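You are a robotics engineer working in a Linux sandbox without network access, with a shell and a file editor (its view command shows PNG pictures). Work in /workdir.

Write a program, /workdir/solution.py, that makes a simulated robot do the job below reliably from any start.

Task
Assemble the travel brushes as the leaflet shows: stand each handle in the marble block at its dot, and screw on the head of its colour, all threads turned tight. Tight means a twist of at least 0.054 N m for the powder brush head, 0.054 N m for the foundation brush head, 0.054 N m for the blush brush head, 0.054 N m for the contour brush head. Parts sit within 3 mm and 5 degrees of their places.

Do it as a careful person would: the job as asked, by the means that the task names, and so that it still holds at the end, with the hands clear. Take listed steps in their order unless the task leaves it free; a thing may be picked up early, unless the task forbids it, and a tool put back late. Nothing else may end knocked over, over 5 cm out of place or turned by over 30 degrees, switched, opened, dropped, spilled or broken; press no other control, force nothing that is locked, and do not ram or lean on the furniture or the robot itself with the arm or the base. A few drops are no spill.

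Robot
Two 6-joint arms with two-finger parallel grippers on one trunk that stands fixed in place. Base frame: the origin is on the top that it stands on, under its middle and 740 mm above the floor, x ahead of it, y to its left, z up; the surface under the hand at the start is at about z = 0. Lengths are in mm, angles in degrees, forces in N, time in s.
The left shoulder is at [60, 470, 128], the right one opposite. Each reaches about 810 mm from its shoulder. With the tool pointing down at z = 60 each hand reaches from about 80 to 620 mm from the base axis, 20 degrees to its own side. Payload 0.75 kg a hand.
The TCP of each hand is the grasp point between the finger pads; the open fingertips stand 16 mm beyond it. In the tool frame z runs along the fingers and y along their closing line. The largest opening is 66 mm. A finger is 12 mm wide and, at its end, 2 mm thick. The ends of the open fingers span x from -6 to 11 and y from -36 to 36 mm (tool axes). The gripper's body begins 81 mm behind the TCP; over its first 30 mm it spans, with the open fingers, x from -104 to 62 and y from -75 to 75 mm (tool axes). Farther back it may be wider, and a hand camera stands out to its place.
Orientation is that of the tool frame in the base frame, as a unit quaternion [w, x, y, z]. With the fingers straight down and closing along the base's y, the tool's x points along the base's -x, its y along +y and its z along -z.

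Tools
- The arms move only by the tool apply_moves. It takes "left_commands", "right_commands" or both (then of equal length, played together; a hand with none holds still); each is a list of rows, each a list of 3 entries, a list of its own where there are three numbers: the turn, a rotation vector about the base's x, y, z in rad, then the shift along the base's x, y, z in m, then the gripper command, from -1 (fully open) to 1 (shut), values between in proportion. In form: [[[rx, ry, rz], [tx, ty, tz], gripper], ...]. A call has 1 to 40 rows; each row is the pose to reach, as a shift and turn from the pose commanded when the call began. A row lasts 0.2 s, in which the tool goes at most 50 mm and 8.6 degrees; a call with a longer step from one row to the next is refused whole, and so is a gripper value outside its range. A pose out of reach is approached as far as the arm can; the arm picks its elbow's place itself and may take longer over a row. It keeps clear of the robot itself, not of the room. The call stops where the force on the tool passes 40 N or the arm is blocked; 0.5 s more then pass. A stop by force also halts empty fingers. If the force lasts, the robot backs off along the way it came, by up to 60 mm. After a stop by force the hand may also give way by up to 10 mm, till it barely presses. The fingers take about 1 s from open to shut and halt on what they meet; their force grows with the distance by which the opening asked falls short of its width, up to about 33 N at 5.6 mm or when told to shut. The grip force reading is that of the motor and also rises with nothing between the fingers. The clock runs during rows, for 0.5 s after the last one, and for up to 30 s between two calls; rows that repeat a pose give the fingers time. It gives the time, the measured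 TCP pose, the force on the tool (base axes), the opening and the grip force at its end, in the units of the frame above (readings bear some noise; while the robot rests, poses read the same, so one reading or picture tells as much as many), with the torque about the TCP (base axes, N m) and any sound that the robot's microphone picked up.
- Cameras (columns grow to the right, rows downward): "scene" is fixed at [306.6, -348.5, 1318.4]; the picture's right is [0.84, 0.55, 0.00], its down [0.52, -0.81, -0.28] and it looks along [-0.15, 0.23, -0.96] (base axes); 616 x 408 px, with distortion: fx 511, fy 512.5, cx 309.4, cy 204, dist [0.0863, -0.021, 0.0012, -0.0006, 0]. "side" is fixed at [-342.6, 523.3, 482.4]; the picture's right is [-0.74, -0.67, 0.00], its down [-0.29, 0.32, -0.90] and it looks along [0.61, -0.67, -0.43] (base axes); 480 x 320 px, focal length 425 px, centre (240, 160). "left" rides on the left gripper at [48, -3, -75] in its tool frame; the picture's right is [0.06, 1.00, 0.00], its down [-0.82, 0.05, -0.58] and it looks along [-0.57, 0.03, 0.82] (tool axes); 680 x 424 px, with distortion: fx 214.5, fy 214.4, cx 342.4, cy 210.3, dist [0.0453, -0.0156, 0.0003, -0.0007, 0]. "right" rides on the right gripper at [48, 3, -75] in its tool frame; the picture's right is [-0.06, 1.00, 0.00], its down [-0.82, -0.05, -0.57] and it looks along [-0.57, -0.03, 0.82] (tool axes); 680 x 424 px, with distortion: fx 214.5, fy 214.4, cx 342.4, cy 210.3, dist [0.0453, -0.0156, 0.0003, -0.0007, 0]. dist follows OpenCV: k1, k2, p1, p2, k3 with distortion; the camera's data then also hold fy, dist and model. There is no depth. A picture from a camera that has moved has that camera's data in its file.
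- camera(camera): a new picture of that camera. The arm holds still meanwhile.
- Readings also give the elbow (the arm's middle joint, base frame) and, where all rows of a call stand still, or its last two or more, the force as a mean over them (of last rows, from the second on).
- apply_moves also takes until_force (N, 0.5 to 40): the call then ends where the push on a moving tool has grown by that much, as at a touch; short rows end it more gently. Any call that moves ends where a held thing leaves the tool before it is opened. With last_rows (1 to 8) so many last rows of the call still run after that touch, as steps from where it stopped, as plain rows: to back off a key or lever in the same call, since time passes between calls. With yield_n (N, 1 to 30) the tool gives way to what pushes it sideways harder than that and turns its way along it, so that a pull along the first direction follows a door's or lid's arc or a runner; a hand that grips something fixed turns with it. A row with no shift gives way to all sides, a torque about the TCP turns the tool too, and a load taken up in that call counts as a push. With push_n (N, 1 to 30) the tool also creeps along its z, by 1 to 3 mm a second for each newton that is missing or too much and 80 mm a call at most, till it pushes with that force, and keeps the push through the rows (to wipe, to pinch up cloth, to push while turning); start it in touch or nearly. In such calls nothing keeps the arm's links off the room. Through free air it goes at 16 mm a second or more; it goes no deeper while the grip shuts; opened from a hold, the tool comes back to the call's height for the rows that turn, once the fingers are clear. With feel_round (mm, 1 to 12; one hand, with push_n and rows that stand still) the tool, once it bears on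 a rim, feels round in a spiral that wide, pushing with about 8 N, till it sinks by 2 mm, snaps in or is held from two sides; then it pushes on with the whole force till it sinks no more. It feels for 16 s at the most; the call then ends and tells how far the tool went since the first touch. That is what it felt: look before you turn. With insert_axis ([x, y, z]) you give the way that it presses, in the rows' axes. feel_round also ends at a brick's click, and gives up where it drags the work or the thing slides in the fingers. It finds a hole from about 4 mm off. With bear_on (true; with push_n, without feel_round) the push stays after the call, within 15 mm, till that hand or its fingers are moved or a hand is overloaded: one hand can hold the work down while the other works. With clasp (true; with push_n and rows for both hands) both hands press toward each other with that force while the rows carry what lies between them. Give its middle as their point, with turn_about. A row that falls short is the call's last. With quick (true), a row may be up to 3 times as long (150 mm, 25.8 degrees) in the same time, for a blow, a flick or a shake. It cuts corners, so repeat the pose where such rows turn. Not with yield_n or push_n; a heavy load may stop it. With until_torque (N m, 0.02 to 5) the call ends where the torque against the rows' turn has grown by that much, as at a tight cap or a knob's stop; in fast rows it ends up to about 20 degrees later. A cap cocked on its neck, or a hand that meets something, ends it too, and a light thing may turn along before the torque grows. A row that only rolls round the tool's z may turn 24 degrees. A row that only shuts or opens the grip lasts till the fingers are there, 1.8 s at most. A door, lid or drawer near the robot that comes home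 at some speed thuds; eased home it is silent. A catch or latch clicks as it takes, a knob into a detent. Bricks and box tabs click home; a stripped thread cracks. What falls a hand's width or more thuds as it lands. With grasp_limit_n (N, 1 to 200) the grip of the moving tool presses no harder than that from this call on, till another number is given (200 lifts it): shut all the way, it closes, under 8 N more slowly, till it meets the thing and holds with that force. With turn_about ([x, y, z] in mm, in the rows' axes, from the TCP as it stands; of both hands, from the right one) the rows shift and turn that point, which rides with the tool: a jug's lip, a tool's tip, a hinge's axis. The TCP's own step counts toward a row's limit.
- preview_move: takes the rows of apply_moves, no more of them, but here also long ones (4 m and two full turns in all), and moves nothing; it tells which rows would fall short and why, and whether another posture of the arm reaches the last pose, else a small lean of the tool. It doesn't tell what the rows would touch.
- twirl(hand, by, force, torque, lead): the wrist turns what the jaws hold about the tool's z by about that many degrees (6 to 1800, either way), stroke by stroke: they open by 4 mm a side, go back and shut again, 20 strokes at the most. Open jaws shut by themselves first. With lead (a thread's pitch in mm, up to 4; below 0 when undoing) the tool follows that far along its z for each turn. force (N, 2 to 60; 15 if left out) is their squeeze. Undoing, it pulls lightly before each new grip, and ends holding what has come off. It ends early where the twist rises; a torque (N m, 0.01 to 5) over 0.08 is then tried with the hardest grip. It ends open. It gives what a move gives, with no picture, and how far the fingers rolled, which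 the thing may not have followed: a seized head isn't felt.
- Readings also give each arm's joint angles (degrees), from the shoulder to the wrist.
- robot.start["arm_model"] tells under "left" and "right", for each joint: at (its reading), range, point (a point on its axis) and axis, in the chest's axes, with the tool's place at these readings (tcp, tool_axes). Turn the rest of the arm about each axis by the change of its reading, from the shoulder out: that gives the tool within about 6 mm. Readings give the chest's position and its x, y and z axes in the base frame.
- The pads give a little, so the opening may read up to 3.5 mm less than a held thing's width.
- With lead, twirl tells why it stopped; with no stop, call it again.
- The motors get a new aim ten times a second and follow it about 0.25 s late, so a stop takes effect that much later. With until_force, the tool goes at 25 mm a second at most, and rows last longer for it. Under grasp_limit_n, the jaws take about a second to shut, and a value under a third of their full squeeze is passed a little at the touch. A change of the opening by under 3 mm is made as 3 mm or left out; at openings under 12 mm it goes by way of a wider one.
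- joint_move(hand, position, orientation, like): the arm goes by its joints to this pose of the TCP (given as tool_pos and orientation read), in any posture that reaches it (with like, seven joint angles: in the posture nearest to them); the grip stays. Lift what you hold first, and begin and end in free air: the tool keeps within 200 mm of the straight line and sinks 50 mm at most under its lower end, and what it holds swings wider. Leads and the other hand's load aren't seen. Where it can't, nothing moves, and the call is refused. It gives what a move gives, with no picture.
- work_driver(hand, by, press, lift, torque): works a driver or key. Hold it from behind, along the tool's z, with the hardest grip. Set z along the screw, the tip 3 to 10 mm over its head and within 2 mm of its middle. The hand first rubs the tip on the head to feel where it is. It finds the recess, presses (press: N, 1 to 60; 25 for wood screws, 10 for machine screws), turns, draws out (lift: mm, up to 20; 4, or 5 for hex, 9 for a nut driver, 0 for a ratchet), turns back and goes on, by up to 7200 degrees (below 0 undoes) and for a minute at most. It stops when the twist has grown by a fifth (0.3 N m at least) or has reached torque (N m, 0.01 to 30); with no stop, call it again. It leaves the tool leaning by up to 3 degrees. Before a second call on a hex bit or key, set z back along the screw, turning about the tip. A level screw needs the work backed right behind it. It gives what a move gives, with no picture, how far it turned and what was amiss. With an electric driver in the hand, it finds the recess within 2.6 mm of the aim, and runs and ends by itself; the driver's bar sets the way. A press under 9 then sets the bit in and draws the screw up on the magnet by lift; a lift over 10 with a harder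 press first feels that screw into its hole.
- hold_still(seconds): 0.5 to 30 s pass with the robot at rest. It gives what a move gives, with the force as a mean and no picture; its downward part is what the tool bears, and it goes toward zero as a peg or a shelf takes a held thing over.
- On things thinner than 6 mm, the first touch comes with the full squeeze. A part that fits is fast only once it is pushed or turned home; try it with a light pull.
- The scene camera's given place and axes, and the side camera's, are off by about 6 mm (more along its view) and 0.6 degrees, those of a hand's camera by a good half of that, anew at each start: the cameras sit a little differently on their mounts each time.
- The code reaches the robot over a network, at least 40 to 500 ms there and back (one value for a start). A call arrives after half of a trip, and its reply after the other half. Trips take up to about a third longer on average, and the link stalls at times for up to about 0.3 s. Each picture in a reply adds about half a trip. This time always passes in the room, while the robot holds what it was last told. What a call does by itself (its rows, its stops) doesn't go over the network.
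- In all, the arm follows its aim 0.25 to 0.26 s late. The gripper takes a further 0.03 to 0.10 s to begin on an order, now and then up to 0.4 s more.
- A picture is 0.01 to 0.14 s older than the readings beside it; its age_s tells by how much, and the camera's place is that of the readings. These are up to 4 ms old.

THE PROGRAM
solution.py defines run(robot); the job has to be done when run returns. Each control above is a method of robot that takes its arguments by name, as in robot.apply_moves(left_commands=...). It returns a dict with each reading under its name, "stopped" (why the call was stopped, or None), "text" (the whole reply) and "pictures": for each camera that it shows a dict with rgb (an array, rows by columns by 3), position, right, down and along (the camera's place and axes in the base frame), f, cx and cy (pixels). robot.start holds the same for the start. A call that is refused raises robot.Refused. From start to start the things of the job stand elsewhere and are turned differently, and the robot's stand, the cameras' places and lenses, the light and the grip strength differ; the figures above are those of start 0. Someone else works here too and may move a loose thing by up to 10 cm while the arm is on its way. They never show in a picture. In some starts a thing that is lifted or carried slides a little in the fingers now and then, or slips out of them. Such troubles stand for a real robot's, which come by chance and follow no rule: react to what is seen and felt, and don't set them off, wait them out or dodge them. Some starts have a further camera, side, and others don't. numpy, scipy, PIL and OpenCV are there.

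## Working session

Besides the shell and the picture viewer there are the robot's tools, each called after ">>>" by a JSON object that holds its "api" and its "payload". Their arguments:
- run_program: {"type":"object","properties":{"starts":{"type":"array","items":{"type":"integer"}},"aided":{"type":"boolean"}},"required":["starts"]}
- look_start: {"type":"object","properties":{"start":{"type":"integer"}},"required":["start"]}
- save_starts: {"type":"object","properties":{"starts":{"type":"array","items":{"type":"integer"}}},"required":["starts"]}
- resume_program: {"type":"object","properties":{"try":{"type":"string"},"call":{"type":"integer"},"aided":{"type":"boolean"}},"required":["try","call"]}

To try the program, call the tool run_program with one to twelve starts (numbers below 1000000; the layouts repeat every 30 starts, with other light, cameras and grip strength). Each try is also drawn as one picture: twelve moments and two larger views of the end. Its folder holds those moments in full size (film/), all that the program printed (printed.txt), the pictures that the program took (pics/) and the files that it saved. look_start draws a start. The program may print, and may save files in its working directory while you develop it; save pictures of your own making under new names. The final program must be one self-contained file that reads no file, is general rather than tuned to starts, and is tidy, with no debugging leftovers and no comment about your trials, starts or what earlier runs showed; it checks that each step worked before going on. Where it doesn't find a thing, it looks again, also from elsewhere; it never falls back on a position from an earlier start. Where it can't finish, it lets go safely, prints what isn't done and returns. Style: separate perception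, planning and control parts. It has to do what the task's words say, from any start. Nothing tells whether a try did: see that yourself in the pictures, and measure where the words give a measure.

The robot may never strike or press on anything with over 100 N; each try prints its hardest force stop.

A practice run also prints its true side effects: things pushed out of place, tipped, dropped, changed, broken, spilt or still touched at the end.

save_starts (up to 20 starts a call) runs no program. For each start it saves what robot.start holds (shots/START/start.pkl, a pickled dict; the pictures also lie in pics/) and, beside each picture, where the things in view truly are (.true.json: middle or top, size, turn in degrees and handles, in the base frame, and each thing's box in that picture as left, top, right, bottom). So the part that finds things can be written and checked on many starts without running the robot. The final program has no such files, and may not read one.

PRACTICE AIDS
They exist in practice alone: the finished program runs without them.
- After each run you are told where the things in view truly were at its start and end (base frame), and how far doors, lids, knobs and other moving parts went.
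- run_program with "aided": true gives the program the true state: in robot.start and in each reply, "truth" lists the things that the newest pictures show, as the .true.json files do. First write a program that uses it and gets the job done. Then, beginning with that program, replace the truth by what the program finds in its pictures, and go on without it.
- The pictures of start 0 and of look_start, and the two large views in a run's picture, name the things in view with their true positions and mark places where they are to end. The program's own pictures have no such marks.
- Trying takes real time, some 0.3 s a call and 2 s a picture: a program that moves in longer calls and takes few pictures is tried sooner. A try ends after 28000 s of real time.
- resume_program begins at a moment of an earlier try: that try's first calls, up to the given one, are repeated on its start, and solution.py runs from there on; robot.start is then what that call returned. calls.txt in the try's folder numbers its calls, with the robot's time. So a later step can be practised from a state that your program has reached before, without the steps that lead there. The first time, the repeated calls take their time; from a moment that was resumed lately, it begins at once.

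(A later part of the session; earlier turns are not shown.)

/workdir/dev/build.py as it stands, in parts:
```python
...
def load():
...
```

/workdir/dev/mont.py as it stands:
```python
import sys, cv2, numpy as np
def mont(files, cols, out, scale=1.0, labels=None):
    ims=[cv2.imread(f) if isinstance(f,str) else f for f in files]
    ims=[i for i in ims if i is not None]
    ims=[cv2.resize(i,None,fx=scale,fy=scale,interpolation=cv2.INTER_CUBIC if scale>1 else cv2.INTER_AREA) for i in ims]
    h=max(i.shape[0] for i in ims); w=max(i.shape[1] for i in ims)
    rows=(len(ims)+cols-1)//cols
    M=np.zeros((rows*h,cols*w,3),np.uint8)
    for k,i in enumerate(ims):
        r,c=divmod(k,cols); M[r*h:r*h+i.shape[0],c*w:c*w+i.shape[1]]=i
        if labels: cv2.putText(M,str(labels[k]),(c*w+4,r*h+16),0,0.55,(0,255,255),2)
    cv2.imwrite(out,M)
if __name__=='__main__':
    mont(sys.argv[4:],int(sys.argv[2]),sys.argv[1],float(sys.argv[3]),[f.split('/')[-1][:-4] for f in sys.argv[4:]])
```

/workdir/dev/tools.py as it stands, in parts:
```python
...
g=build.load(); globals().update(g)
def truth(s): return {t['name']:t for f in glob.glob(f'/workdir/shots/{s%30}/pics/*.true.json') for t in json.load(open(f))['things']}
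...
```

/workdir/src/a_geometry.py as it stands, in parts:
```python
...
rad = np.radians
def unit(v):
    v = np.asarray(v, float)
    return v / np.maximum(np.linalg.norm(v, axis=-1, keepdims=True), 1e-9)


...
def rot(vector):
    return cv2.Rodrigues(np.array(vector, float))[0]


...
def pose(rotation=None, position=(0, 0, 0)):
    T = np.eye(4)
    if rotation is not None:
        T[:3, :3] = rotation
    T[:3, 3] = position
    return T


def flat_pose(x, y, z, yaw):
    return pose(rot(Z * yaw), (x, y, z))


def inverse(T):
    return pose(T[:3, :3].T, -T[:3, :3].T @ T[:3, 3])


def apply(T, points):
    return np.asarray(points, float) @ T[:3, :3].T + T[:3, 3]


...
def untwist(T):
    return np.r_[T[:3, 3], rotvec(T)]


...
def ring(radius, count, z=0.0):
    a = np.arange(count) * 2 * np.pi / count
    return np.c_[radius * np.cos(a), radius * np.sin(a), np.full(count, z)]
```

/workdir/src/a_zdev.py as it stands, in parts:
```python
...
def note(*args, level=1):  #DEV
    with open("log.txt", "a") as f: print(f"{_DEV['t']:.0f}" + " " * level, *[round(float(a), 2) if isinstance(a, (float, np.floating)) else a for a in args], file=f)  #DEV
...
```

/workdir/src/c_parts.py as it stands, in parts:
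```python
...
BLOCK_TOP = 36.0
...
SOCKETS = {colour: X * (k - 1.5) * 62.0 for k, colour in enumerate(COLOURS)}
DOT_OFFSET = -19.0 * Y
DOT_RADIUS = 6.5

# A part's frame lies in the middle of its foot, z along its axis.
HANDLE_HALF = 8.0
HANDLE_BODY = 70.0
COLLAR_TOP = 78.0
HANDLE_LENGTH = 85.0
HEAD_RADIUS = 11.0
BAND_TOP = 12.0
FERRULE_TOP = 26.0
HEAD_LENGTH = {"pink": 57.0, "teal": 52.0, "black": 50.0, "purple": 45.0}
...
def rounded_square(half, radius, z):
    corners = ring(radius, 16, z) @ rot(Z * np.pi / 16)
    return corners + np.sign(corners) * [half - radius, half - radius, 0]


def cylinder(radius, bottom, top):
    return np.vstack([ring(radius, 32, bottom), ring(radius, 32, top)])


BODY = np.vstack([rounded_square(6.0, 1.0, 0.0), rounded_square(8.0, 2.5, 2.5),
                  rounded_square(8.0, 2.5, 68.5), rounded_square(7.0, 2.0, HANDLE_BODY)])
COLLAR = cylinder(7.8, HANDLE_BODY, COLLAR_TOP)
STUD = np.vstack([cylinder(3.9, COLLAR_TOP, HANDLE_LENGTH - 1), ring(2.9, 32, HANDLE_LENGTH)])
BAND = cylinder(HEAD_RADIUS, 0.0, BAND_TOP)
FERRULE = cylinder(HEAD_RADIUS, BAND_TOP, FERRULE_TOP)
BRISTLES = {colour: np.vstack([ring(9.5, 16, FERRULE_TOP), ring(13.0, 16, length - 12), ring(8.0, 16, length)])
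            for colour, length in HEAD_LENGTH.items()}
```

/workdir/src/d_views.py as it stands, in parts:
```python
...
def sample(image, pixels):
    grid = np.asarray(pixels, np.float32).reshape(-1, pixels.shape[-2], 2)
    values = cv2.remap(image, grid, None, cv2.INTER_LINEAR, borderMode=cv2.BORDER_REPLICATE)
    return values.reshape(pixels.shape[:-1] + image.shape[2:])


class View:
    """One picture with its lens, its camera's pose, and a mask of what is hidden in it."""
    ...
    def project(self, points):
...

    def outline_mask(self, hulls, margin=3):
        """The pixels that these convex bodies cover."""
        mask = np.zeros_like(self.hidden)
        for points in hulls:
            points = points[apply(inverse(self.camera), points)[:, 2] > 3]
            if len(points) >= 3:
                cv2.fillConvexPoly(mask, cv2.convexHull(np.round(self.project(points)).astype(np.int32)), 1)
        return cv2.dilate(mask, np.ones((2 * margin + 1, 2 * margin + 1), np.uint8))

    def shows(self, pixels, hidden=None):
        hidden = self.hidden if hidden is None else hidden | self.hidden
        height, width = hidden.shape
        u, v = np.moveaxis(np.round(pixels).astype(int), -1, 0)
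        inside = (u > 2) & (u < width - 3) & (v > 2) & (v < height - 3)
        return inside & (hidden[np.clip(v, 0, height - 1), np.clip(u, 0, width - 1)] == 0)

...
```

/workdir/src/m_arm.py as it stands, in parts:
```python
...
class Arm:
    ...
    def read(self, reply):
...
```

View /workdir/view/m.png

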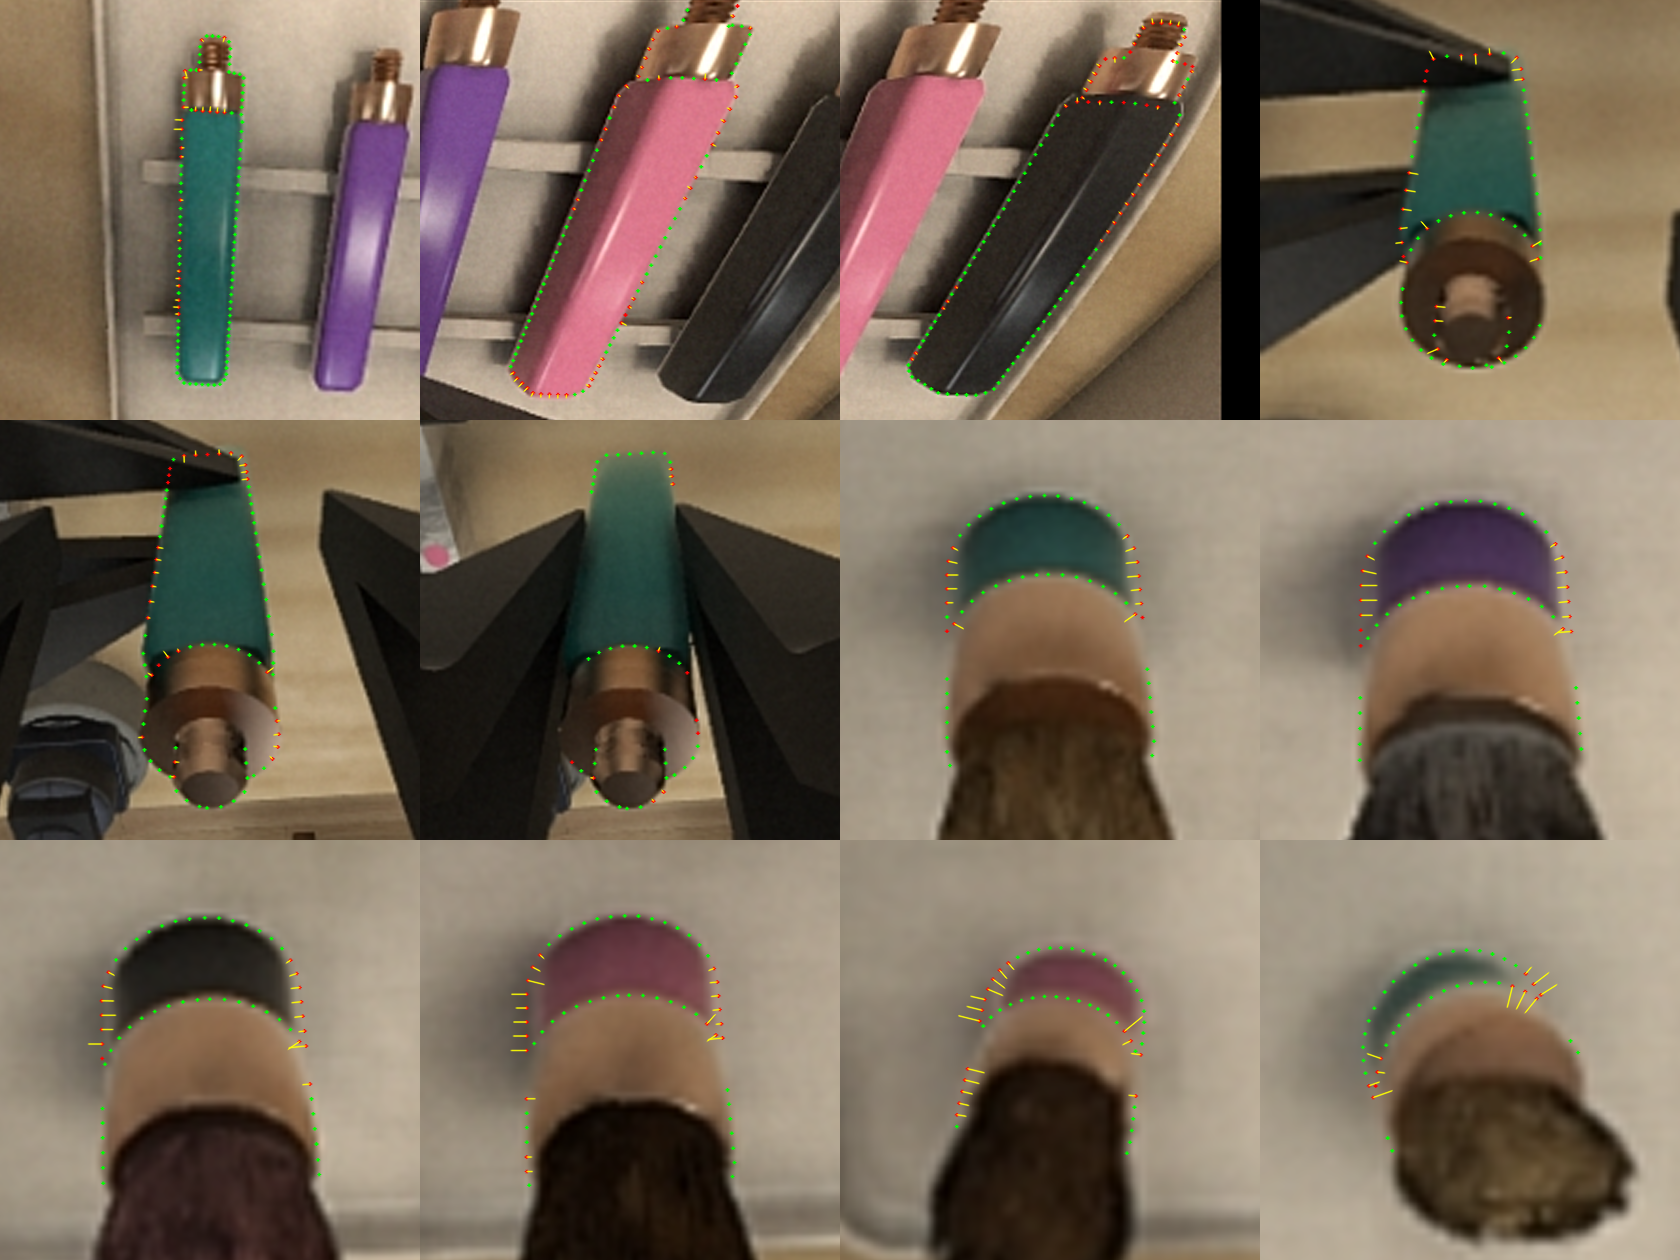

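```bash
cd /workdir && cat > /tmp/z.py <<'E'
import sys; sys.path.insert(0,'/workdir/dev')
from tools import *
# leaflet geometry: rectify side view / check foot line and slope with truth
ims=[]
for s in (0,1,5,13,18,24):
    d=pickle.load(open(f'shots/{s}/start.pkl','rb')); L=truth(s)['leaflet']; P=flat_pose(*L['centre'][:2],0,rad(L['yaw']))
    for cam in ('side',):
        v=View(d['pictures'][cam]); im=cv2.resize(np.array(d['pictures'][cam]['rgb'])[...,::-1].astype(np.uint8),None,fx=1.3,fy=1.3)
        for back,col in ((134,(0,0,255)),(193,(255,0,0))):
            q=v.project(apply(P,[[-210,-96,0],[210,-96,0],[210,-96+back,265],[-210,-96+back,265]]))*1.3
            cv2.polylines(im,[q.astype(np.int32)],True,col,1,cv2.LINE_AA)
        ims.append(im)
mont(ims,3,'view/m.png')
E
python3 /tmp/z.py
```

```text
(no output)
```

View /workdir/view/m.png

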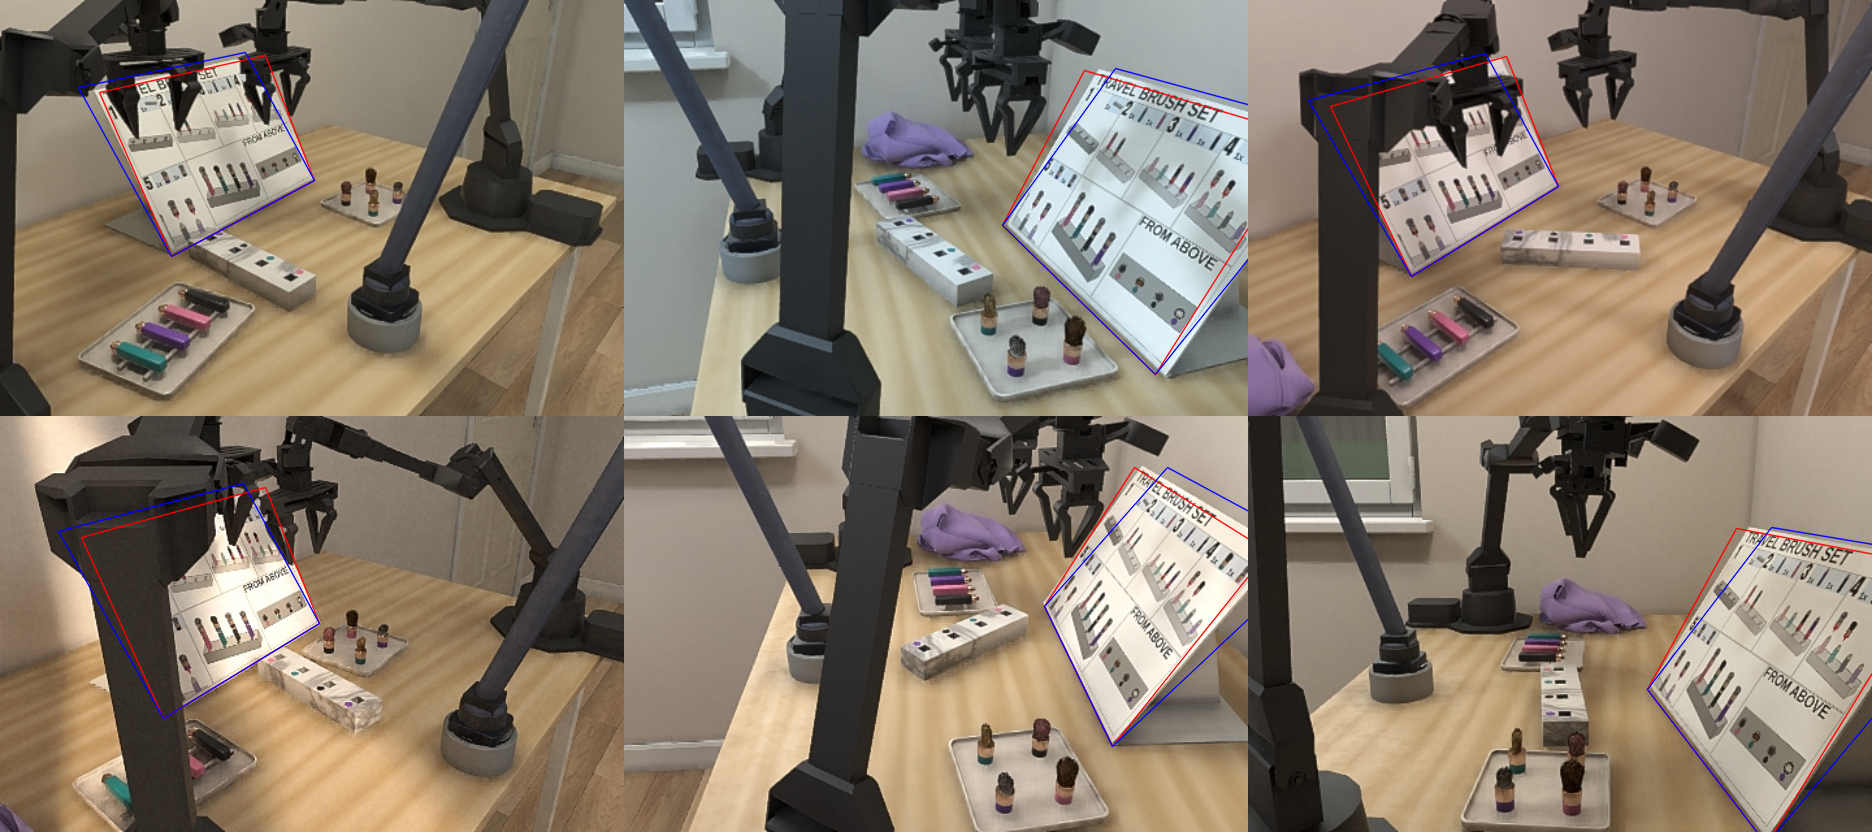

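```bash
cd /workdir && python3 - <<'E'
s=open('/workdir/src/c_parts.py').read()
s=s.replace('HEAD_RADIUS = 11.0','HEAD_RADIUS = 10.5').replace('FERRULE_TOP = 26.0','FERRULE_TOP = 27.0')
s=s.replace("FERRULE = cylinder(HEAD_RADIUS, BAND_TOP","FERRULE = cylinder(HEAD_RADIUS + 0.2, BAND_TOP")
s=s.replace("STUD = np.vstack([cylinder(3.9, COLLAR_TOP, HANDLE_LENGTH - 1), ring(2.9, 32, HANDLE_LENGTH)])","STUD = np.vstack([cylinder(3.75, COLLAR_TOP, HANDLE_LENGTH - 1), ring(2.8, 32, HANDLE_LENGTH)])")
s=s.replace("rounded_square(8.0, 2.5, 68.5), rounded_square(7.0, 2.0, HANDLE_BODY)","rounded_square(8.0, 2.5, 68.0), rounded_square(6.8, 1.5, HANDLE_BODY)")
s=s.replace('''# A part's frame''','''# The leaflet's frame lies in the middle of its lower edge, x toward its back.
LEAFLET_HALF = 210.0
LEAFLET_RISE = np.array([153.0, 0.0, 265.0])

# A part's frame''')
s=s.replace('''DOT_OFFSET =''','''SOCKET_DEPTH = 26.0
DOT_OFFSET =''')
s+='''

class Part:
    """A handle or a head, and what is known of it."""

    def __init__(self, colour):
        self.colour = colour
        self.pose = None
        self.in_place = False

    def __str__(self):
        return f"the {self.colour} {type(self).__name__.lower()}"

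    @property
    def standing(self):
        return self.pose[2, 2] > 0.7

    @property
    def middle(self):
        return apply(self.pose, Z * self.length / 2)


class Handle(Part):
    radius = HANDLE_HALF
    length = HANDLE_LENGTH
    paint, metal = (0.0, HANDLE_BODY), (HANDLE_BODY, COLLAR_TOP)
    lying_heights, standing_heights = (19.0, 10.0), (2.0, BLOCK_TOP - SOCKET_DEPTH)
    top_grip, side_grip = 63.0, 24.0
    square = True

    @property
    def bodies(self):
        return [BODY, COLLAR, STUD]


class Head(Part):
    radius = HEAD_RADIUS
    paint, metal = (0.0, BAND_TOP), (BAND_TOP, FERRULE_TOP)
    lying_heights, standing_heights = (13.0,), (3.0,)
    top_grip, side_grip = 23.0, 7.0
    square = False

    @property
    def length(self):
        return HEAD_LENGTH[self.colour]

    @property
    def bodies(self):
        return [BAND, FERRULE, BRISTLES[self.colour]]
'''
open('/workdir/src/c_parts.py','w').write(s)
s=open('/workdir/src/d_views.py').read()
s=s.replace('''    def outline_mask(''','''    def on_level(self, pixels, z):
        """Where the rays through these pixels meet the level z."""
        matrix = np.array([[self.focal[0], 0, self.centre[0]], [0, self.focal[1], self.centre[1]], [0, 0, 1]])
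        flat = cv2.undistortPoints(np.asarray(pixels, float).reshape(-1, 1, 2), matrix, self.lens)[:, 0]
        rays = np.c_[flat, np.ones(len(flat))] @ self.camera[:3, :3].T
        return self.camera[:3, 3] + rays * ((z - self.camera[2, 3]) / np.minimum(rays[:, 2], -1e-3))[:, None]

    def outline_mask(''')
s=s.replace('''    grid = np.asarray(pixels, np.float32).reshape(-1, pixels.shape[-2], 2)
    values = cv2.remap(image, grid, None, cv2.INTER_LINEAR, borderMode=cv2.BORDER_REPLICATE)
    return values.reshape(pixels.shape[:-1] + image.shape[2:])
''','''    flat = np.asarray(pixels, np.float32).reshape(-1, 2)
    grid = np.pad(flat, ((0, 512 - len(flat) % 512), (0, 0))).reshape(-1, 512, 2)
    values = cv2.remap(image, grid, None, cv2.INTER_LINEAR, borderMode=cv2.BORDER_REPLICATE)
    return values.reshape((-1,) + image.shape[2:])[:len(flat)].reshape(pixels.shape[:-1] + image.shape[2:])
''')
open('/workdir/src/d_views.py','w').write(s)
E
cat > src/g_table.py <<'E'
# ======================================================================================
# Perception: the leaflet, and free room on the table
# ======================================================================================


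def find_leaflet(view):
    """The leaflet's pose, from the step between the wood and its white lower border."""
    paleness = np.log(view.light[..., 2] + 0.02) - 0.6 * np.log(view.light[..., 0] + 0.02)
    foot = np.linspace(-0.95, 0.95, 14)[:, None] * LEAFLET_HALF * Y
    sides = np.array([s * LEAFLET_HALF * Y + share * LEAFLET_RISE for s in (-1, 1) for share in (0.1, 0.25, 0.4)])
    inward = np.vstack([np.tile(unit(LEAFLET_RISE), (len(foot), 1)), -np.sign(sides) * Y])
    border = np.vstack([foot, sides])
    best = np.array([430.0, -30.0, 0.0])
    for spans, count, width in (((150, 260, rad(30)), 21, 16.0), ((20, 40, rad(4)), 11, 8.0)):
        xs, ys, yaws = (middle + np.linspace(-span, span, count) for middle, span in zip(best, spans))
        feet = np.stack([*np.meshgrid(xs, ys), np.zeros((count, count))], -1).reshape(-1, 1, 3)
        top = -np.inf
        for yaw in yaws:
            inside, outside = (view.project(feet + (border + s * width * inward) @ rot(Z * yaw).T) for s in (1, -1))
            steps = np.clip(sample(paleness, inside) - sample(paleness, outside), -0.5, 0.5)
            scores = (steps * view.shows(inside) * view.shows(outside)).mean(1)
            if scores.max() > top:
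                top, best = scores.max(), np.r_[feet[scores.argmax(), 0, :2], yaw]
    note("leaflet", best, top)  #DEV
    return flat_pose(*best[:2], 0.0, best[2]) if top > 0.08 else None
E
cat > /tmp/z.py <<'E'
import sys; sys.path.insert(0,'/workdir/dev')
from tools import *
import time
g['note']=lambda *a,**k: print(a[2].round(2),end=' ')
for s in range(30):
    d=pickle.load(open(f'shots/{s}/start.pkl','rb')); L=truth(s)['leaflet']; P=flat_pose(*L['centre'][:2],0,rad(L['yaw']+90))@pose(None,[-96,0,0])
    t=time.time(); F=find_leaflet(View(d['pictures']['scene']))
    print(s,P[:2,3],F is not None and untwist(inverse(P)@F)[[0,1,5]]*[1,1,57],round(time.time()-t,2))
E
python3 /tmp/z.py
```

```text
0.48 0 [ 410.53 -134.03] [-22.24  -5.67   0.8 ] 0.04
0.47 1 [ 430.13 -165.02] [-4.28 -2.76  0.8 ] 0.03
0.36 2 [ 445.85 -139.22] [4.32 4.31 1.79] 0.03
0.28 3 [435.06 -38.35] [10.23  8.    1.79] 0.03
0.48 4 [ 390.72 -195.7 ] [14.37  8.01 -1.79] 0.03
0.45 5 [467.46  -2.67] [8.59 5.26 1.99] 0.03
0.43 6 [387.76  24.68] [ 7.57 -4.2   0.8 ] 0.04
0.41 7 [409.76  -9.68] [ -3.69 -11.23  -0.4 ] 0.04
0.25 8 [460.27  53.85] [63.07 10.85 12.53] 0.03
0.41 9 [407. -71.] [ 12.   -19.     1.39] 0.03
0.36 10 [448.1  -30.04] [ 2.15  8.68 -1.39] 0.03
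0.28 11 [427.76 -48.32] [-1.51 80.08  1.79] 0.03
0.32 12 [439.53 -74.97] [ 1.57 -0.87 -0.8 ] 0.03
0.44 13 [421.13  14.98] [5.23 6.76 0.99] 0.03
0.38 14 [ 448.23 -169.3 ] [10.67 16.09 -0.4 ] 0.03
0.43 15 [ 460.85 -127.22] [-10.72   6.     1.79] 0.03
0.44 16 [377.72  -3.3 ] [11.29  0.68 -0.4 ] 0.03
0.39 17 [469.85 113.22] [-10.71   2.25  -0.99] 0.03
0.44 18 [399.06 -13.65] [-6.11  1.44 -0.4 ] 0.03
0.42 19 [ 462.01 -121.32] [-16.93  -4.97   0.99] 0.03
0.44 20 [380.93 -67.64] [-7.09  0.66  2.19] 0.04
0.33 21 [446.46   4.67] [ 4.01 -8.1  -1.99] 0.03
0.4 22 [ 436.93 -142.64] [-5.22 16.07 -1.79] 0.03
0.44 23 [429.1  -37.96] [-5.29  9.26 -0.2 ] 0.03
0.35 24 [ 443.46 -167.67] [-5.78 -1.35 -1.79] 0.03
0.37 25 [452. -86.] [ 1.  12.  -0.8] 0.03
0.43 26 [ 399.06 -172.65] [16.19 -6.79 -1.99] 0.03
0.28 27 [438.72 -63.3 ] [  -4.39 -134.23    0.  ] 0.03
0.45 28 [453.06  86.35] [-4.18  3.51  1.19] 0.03
0.36 29 [444. -89.] [-2.    5.   -1.59] 0.03
```

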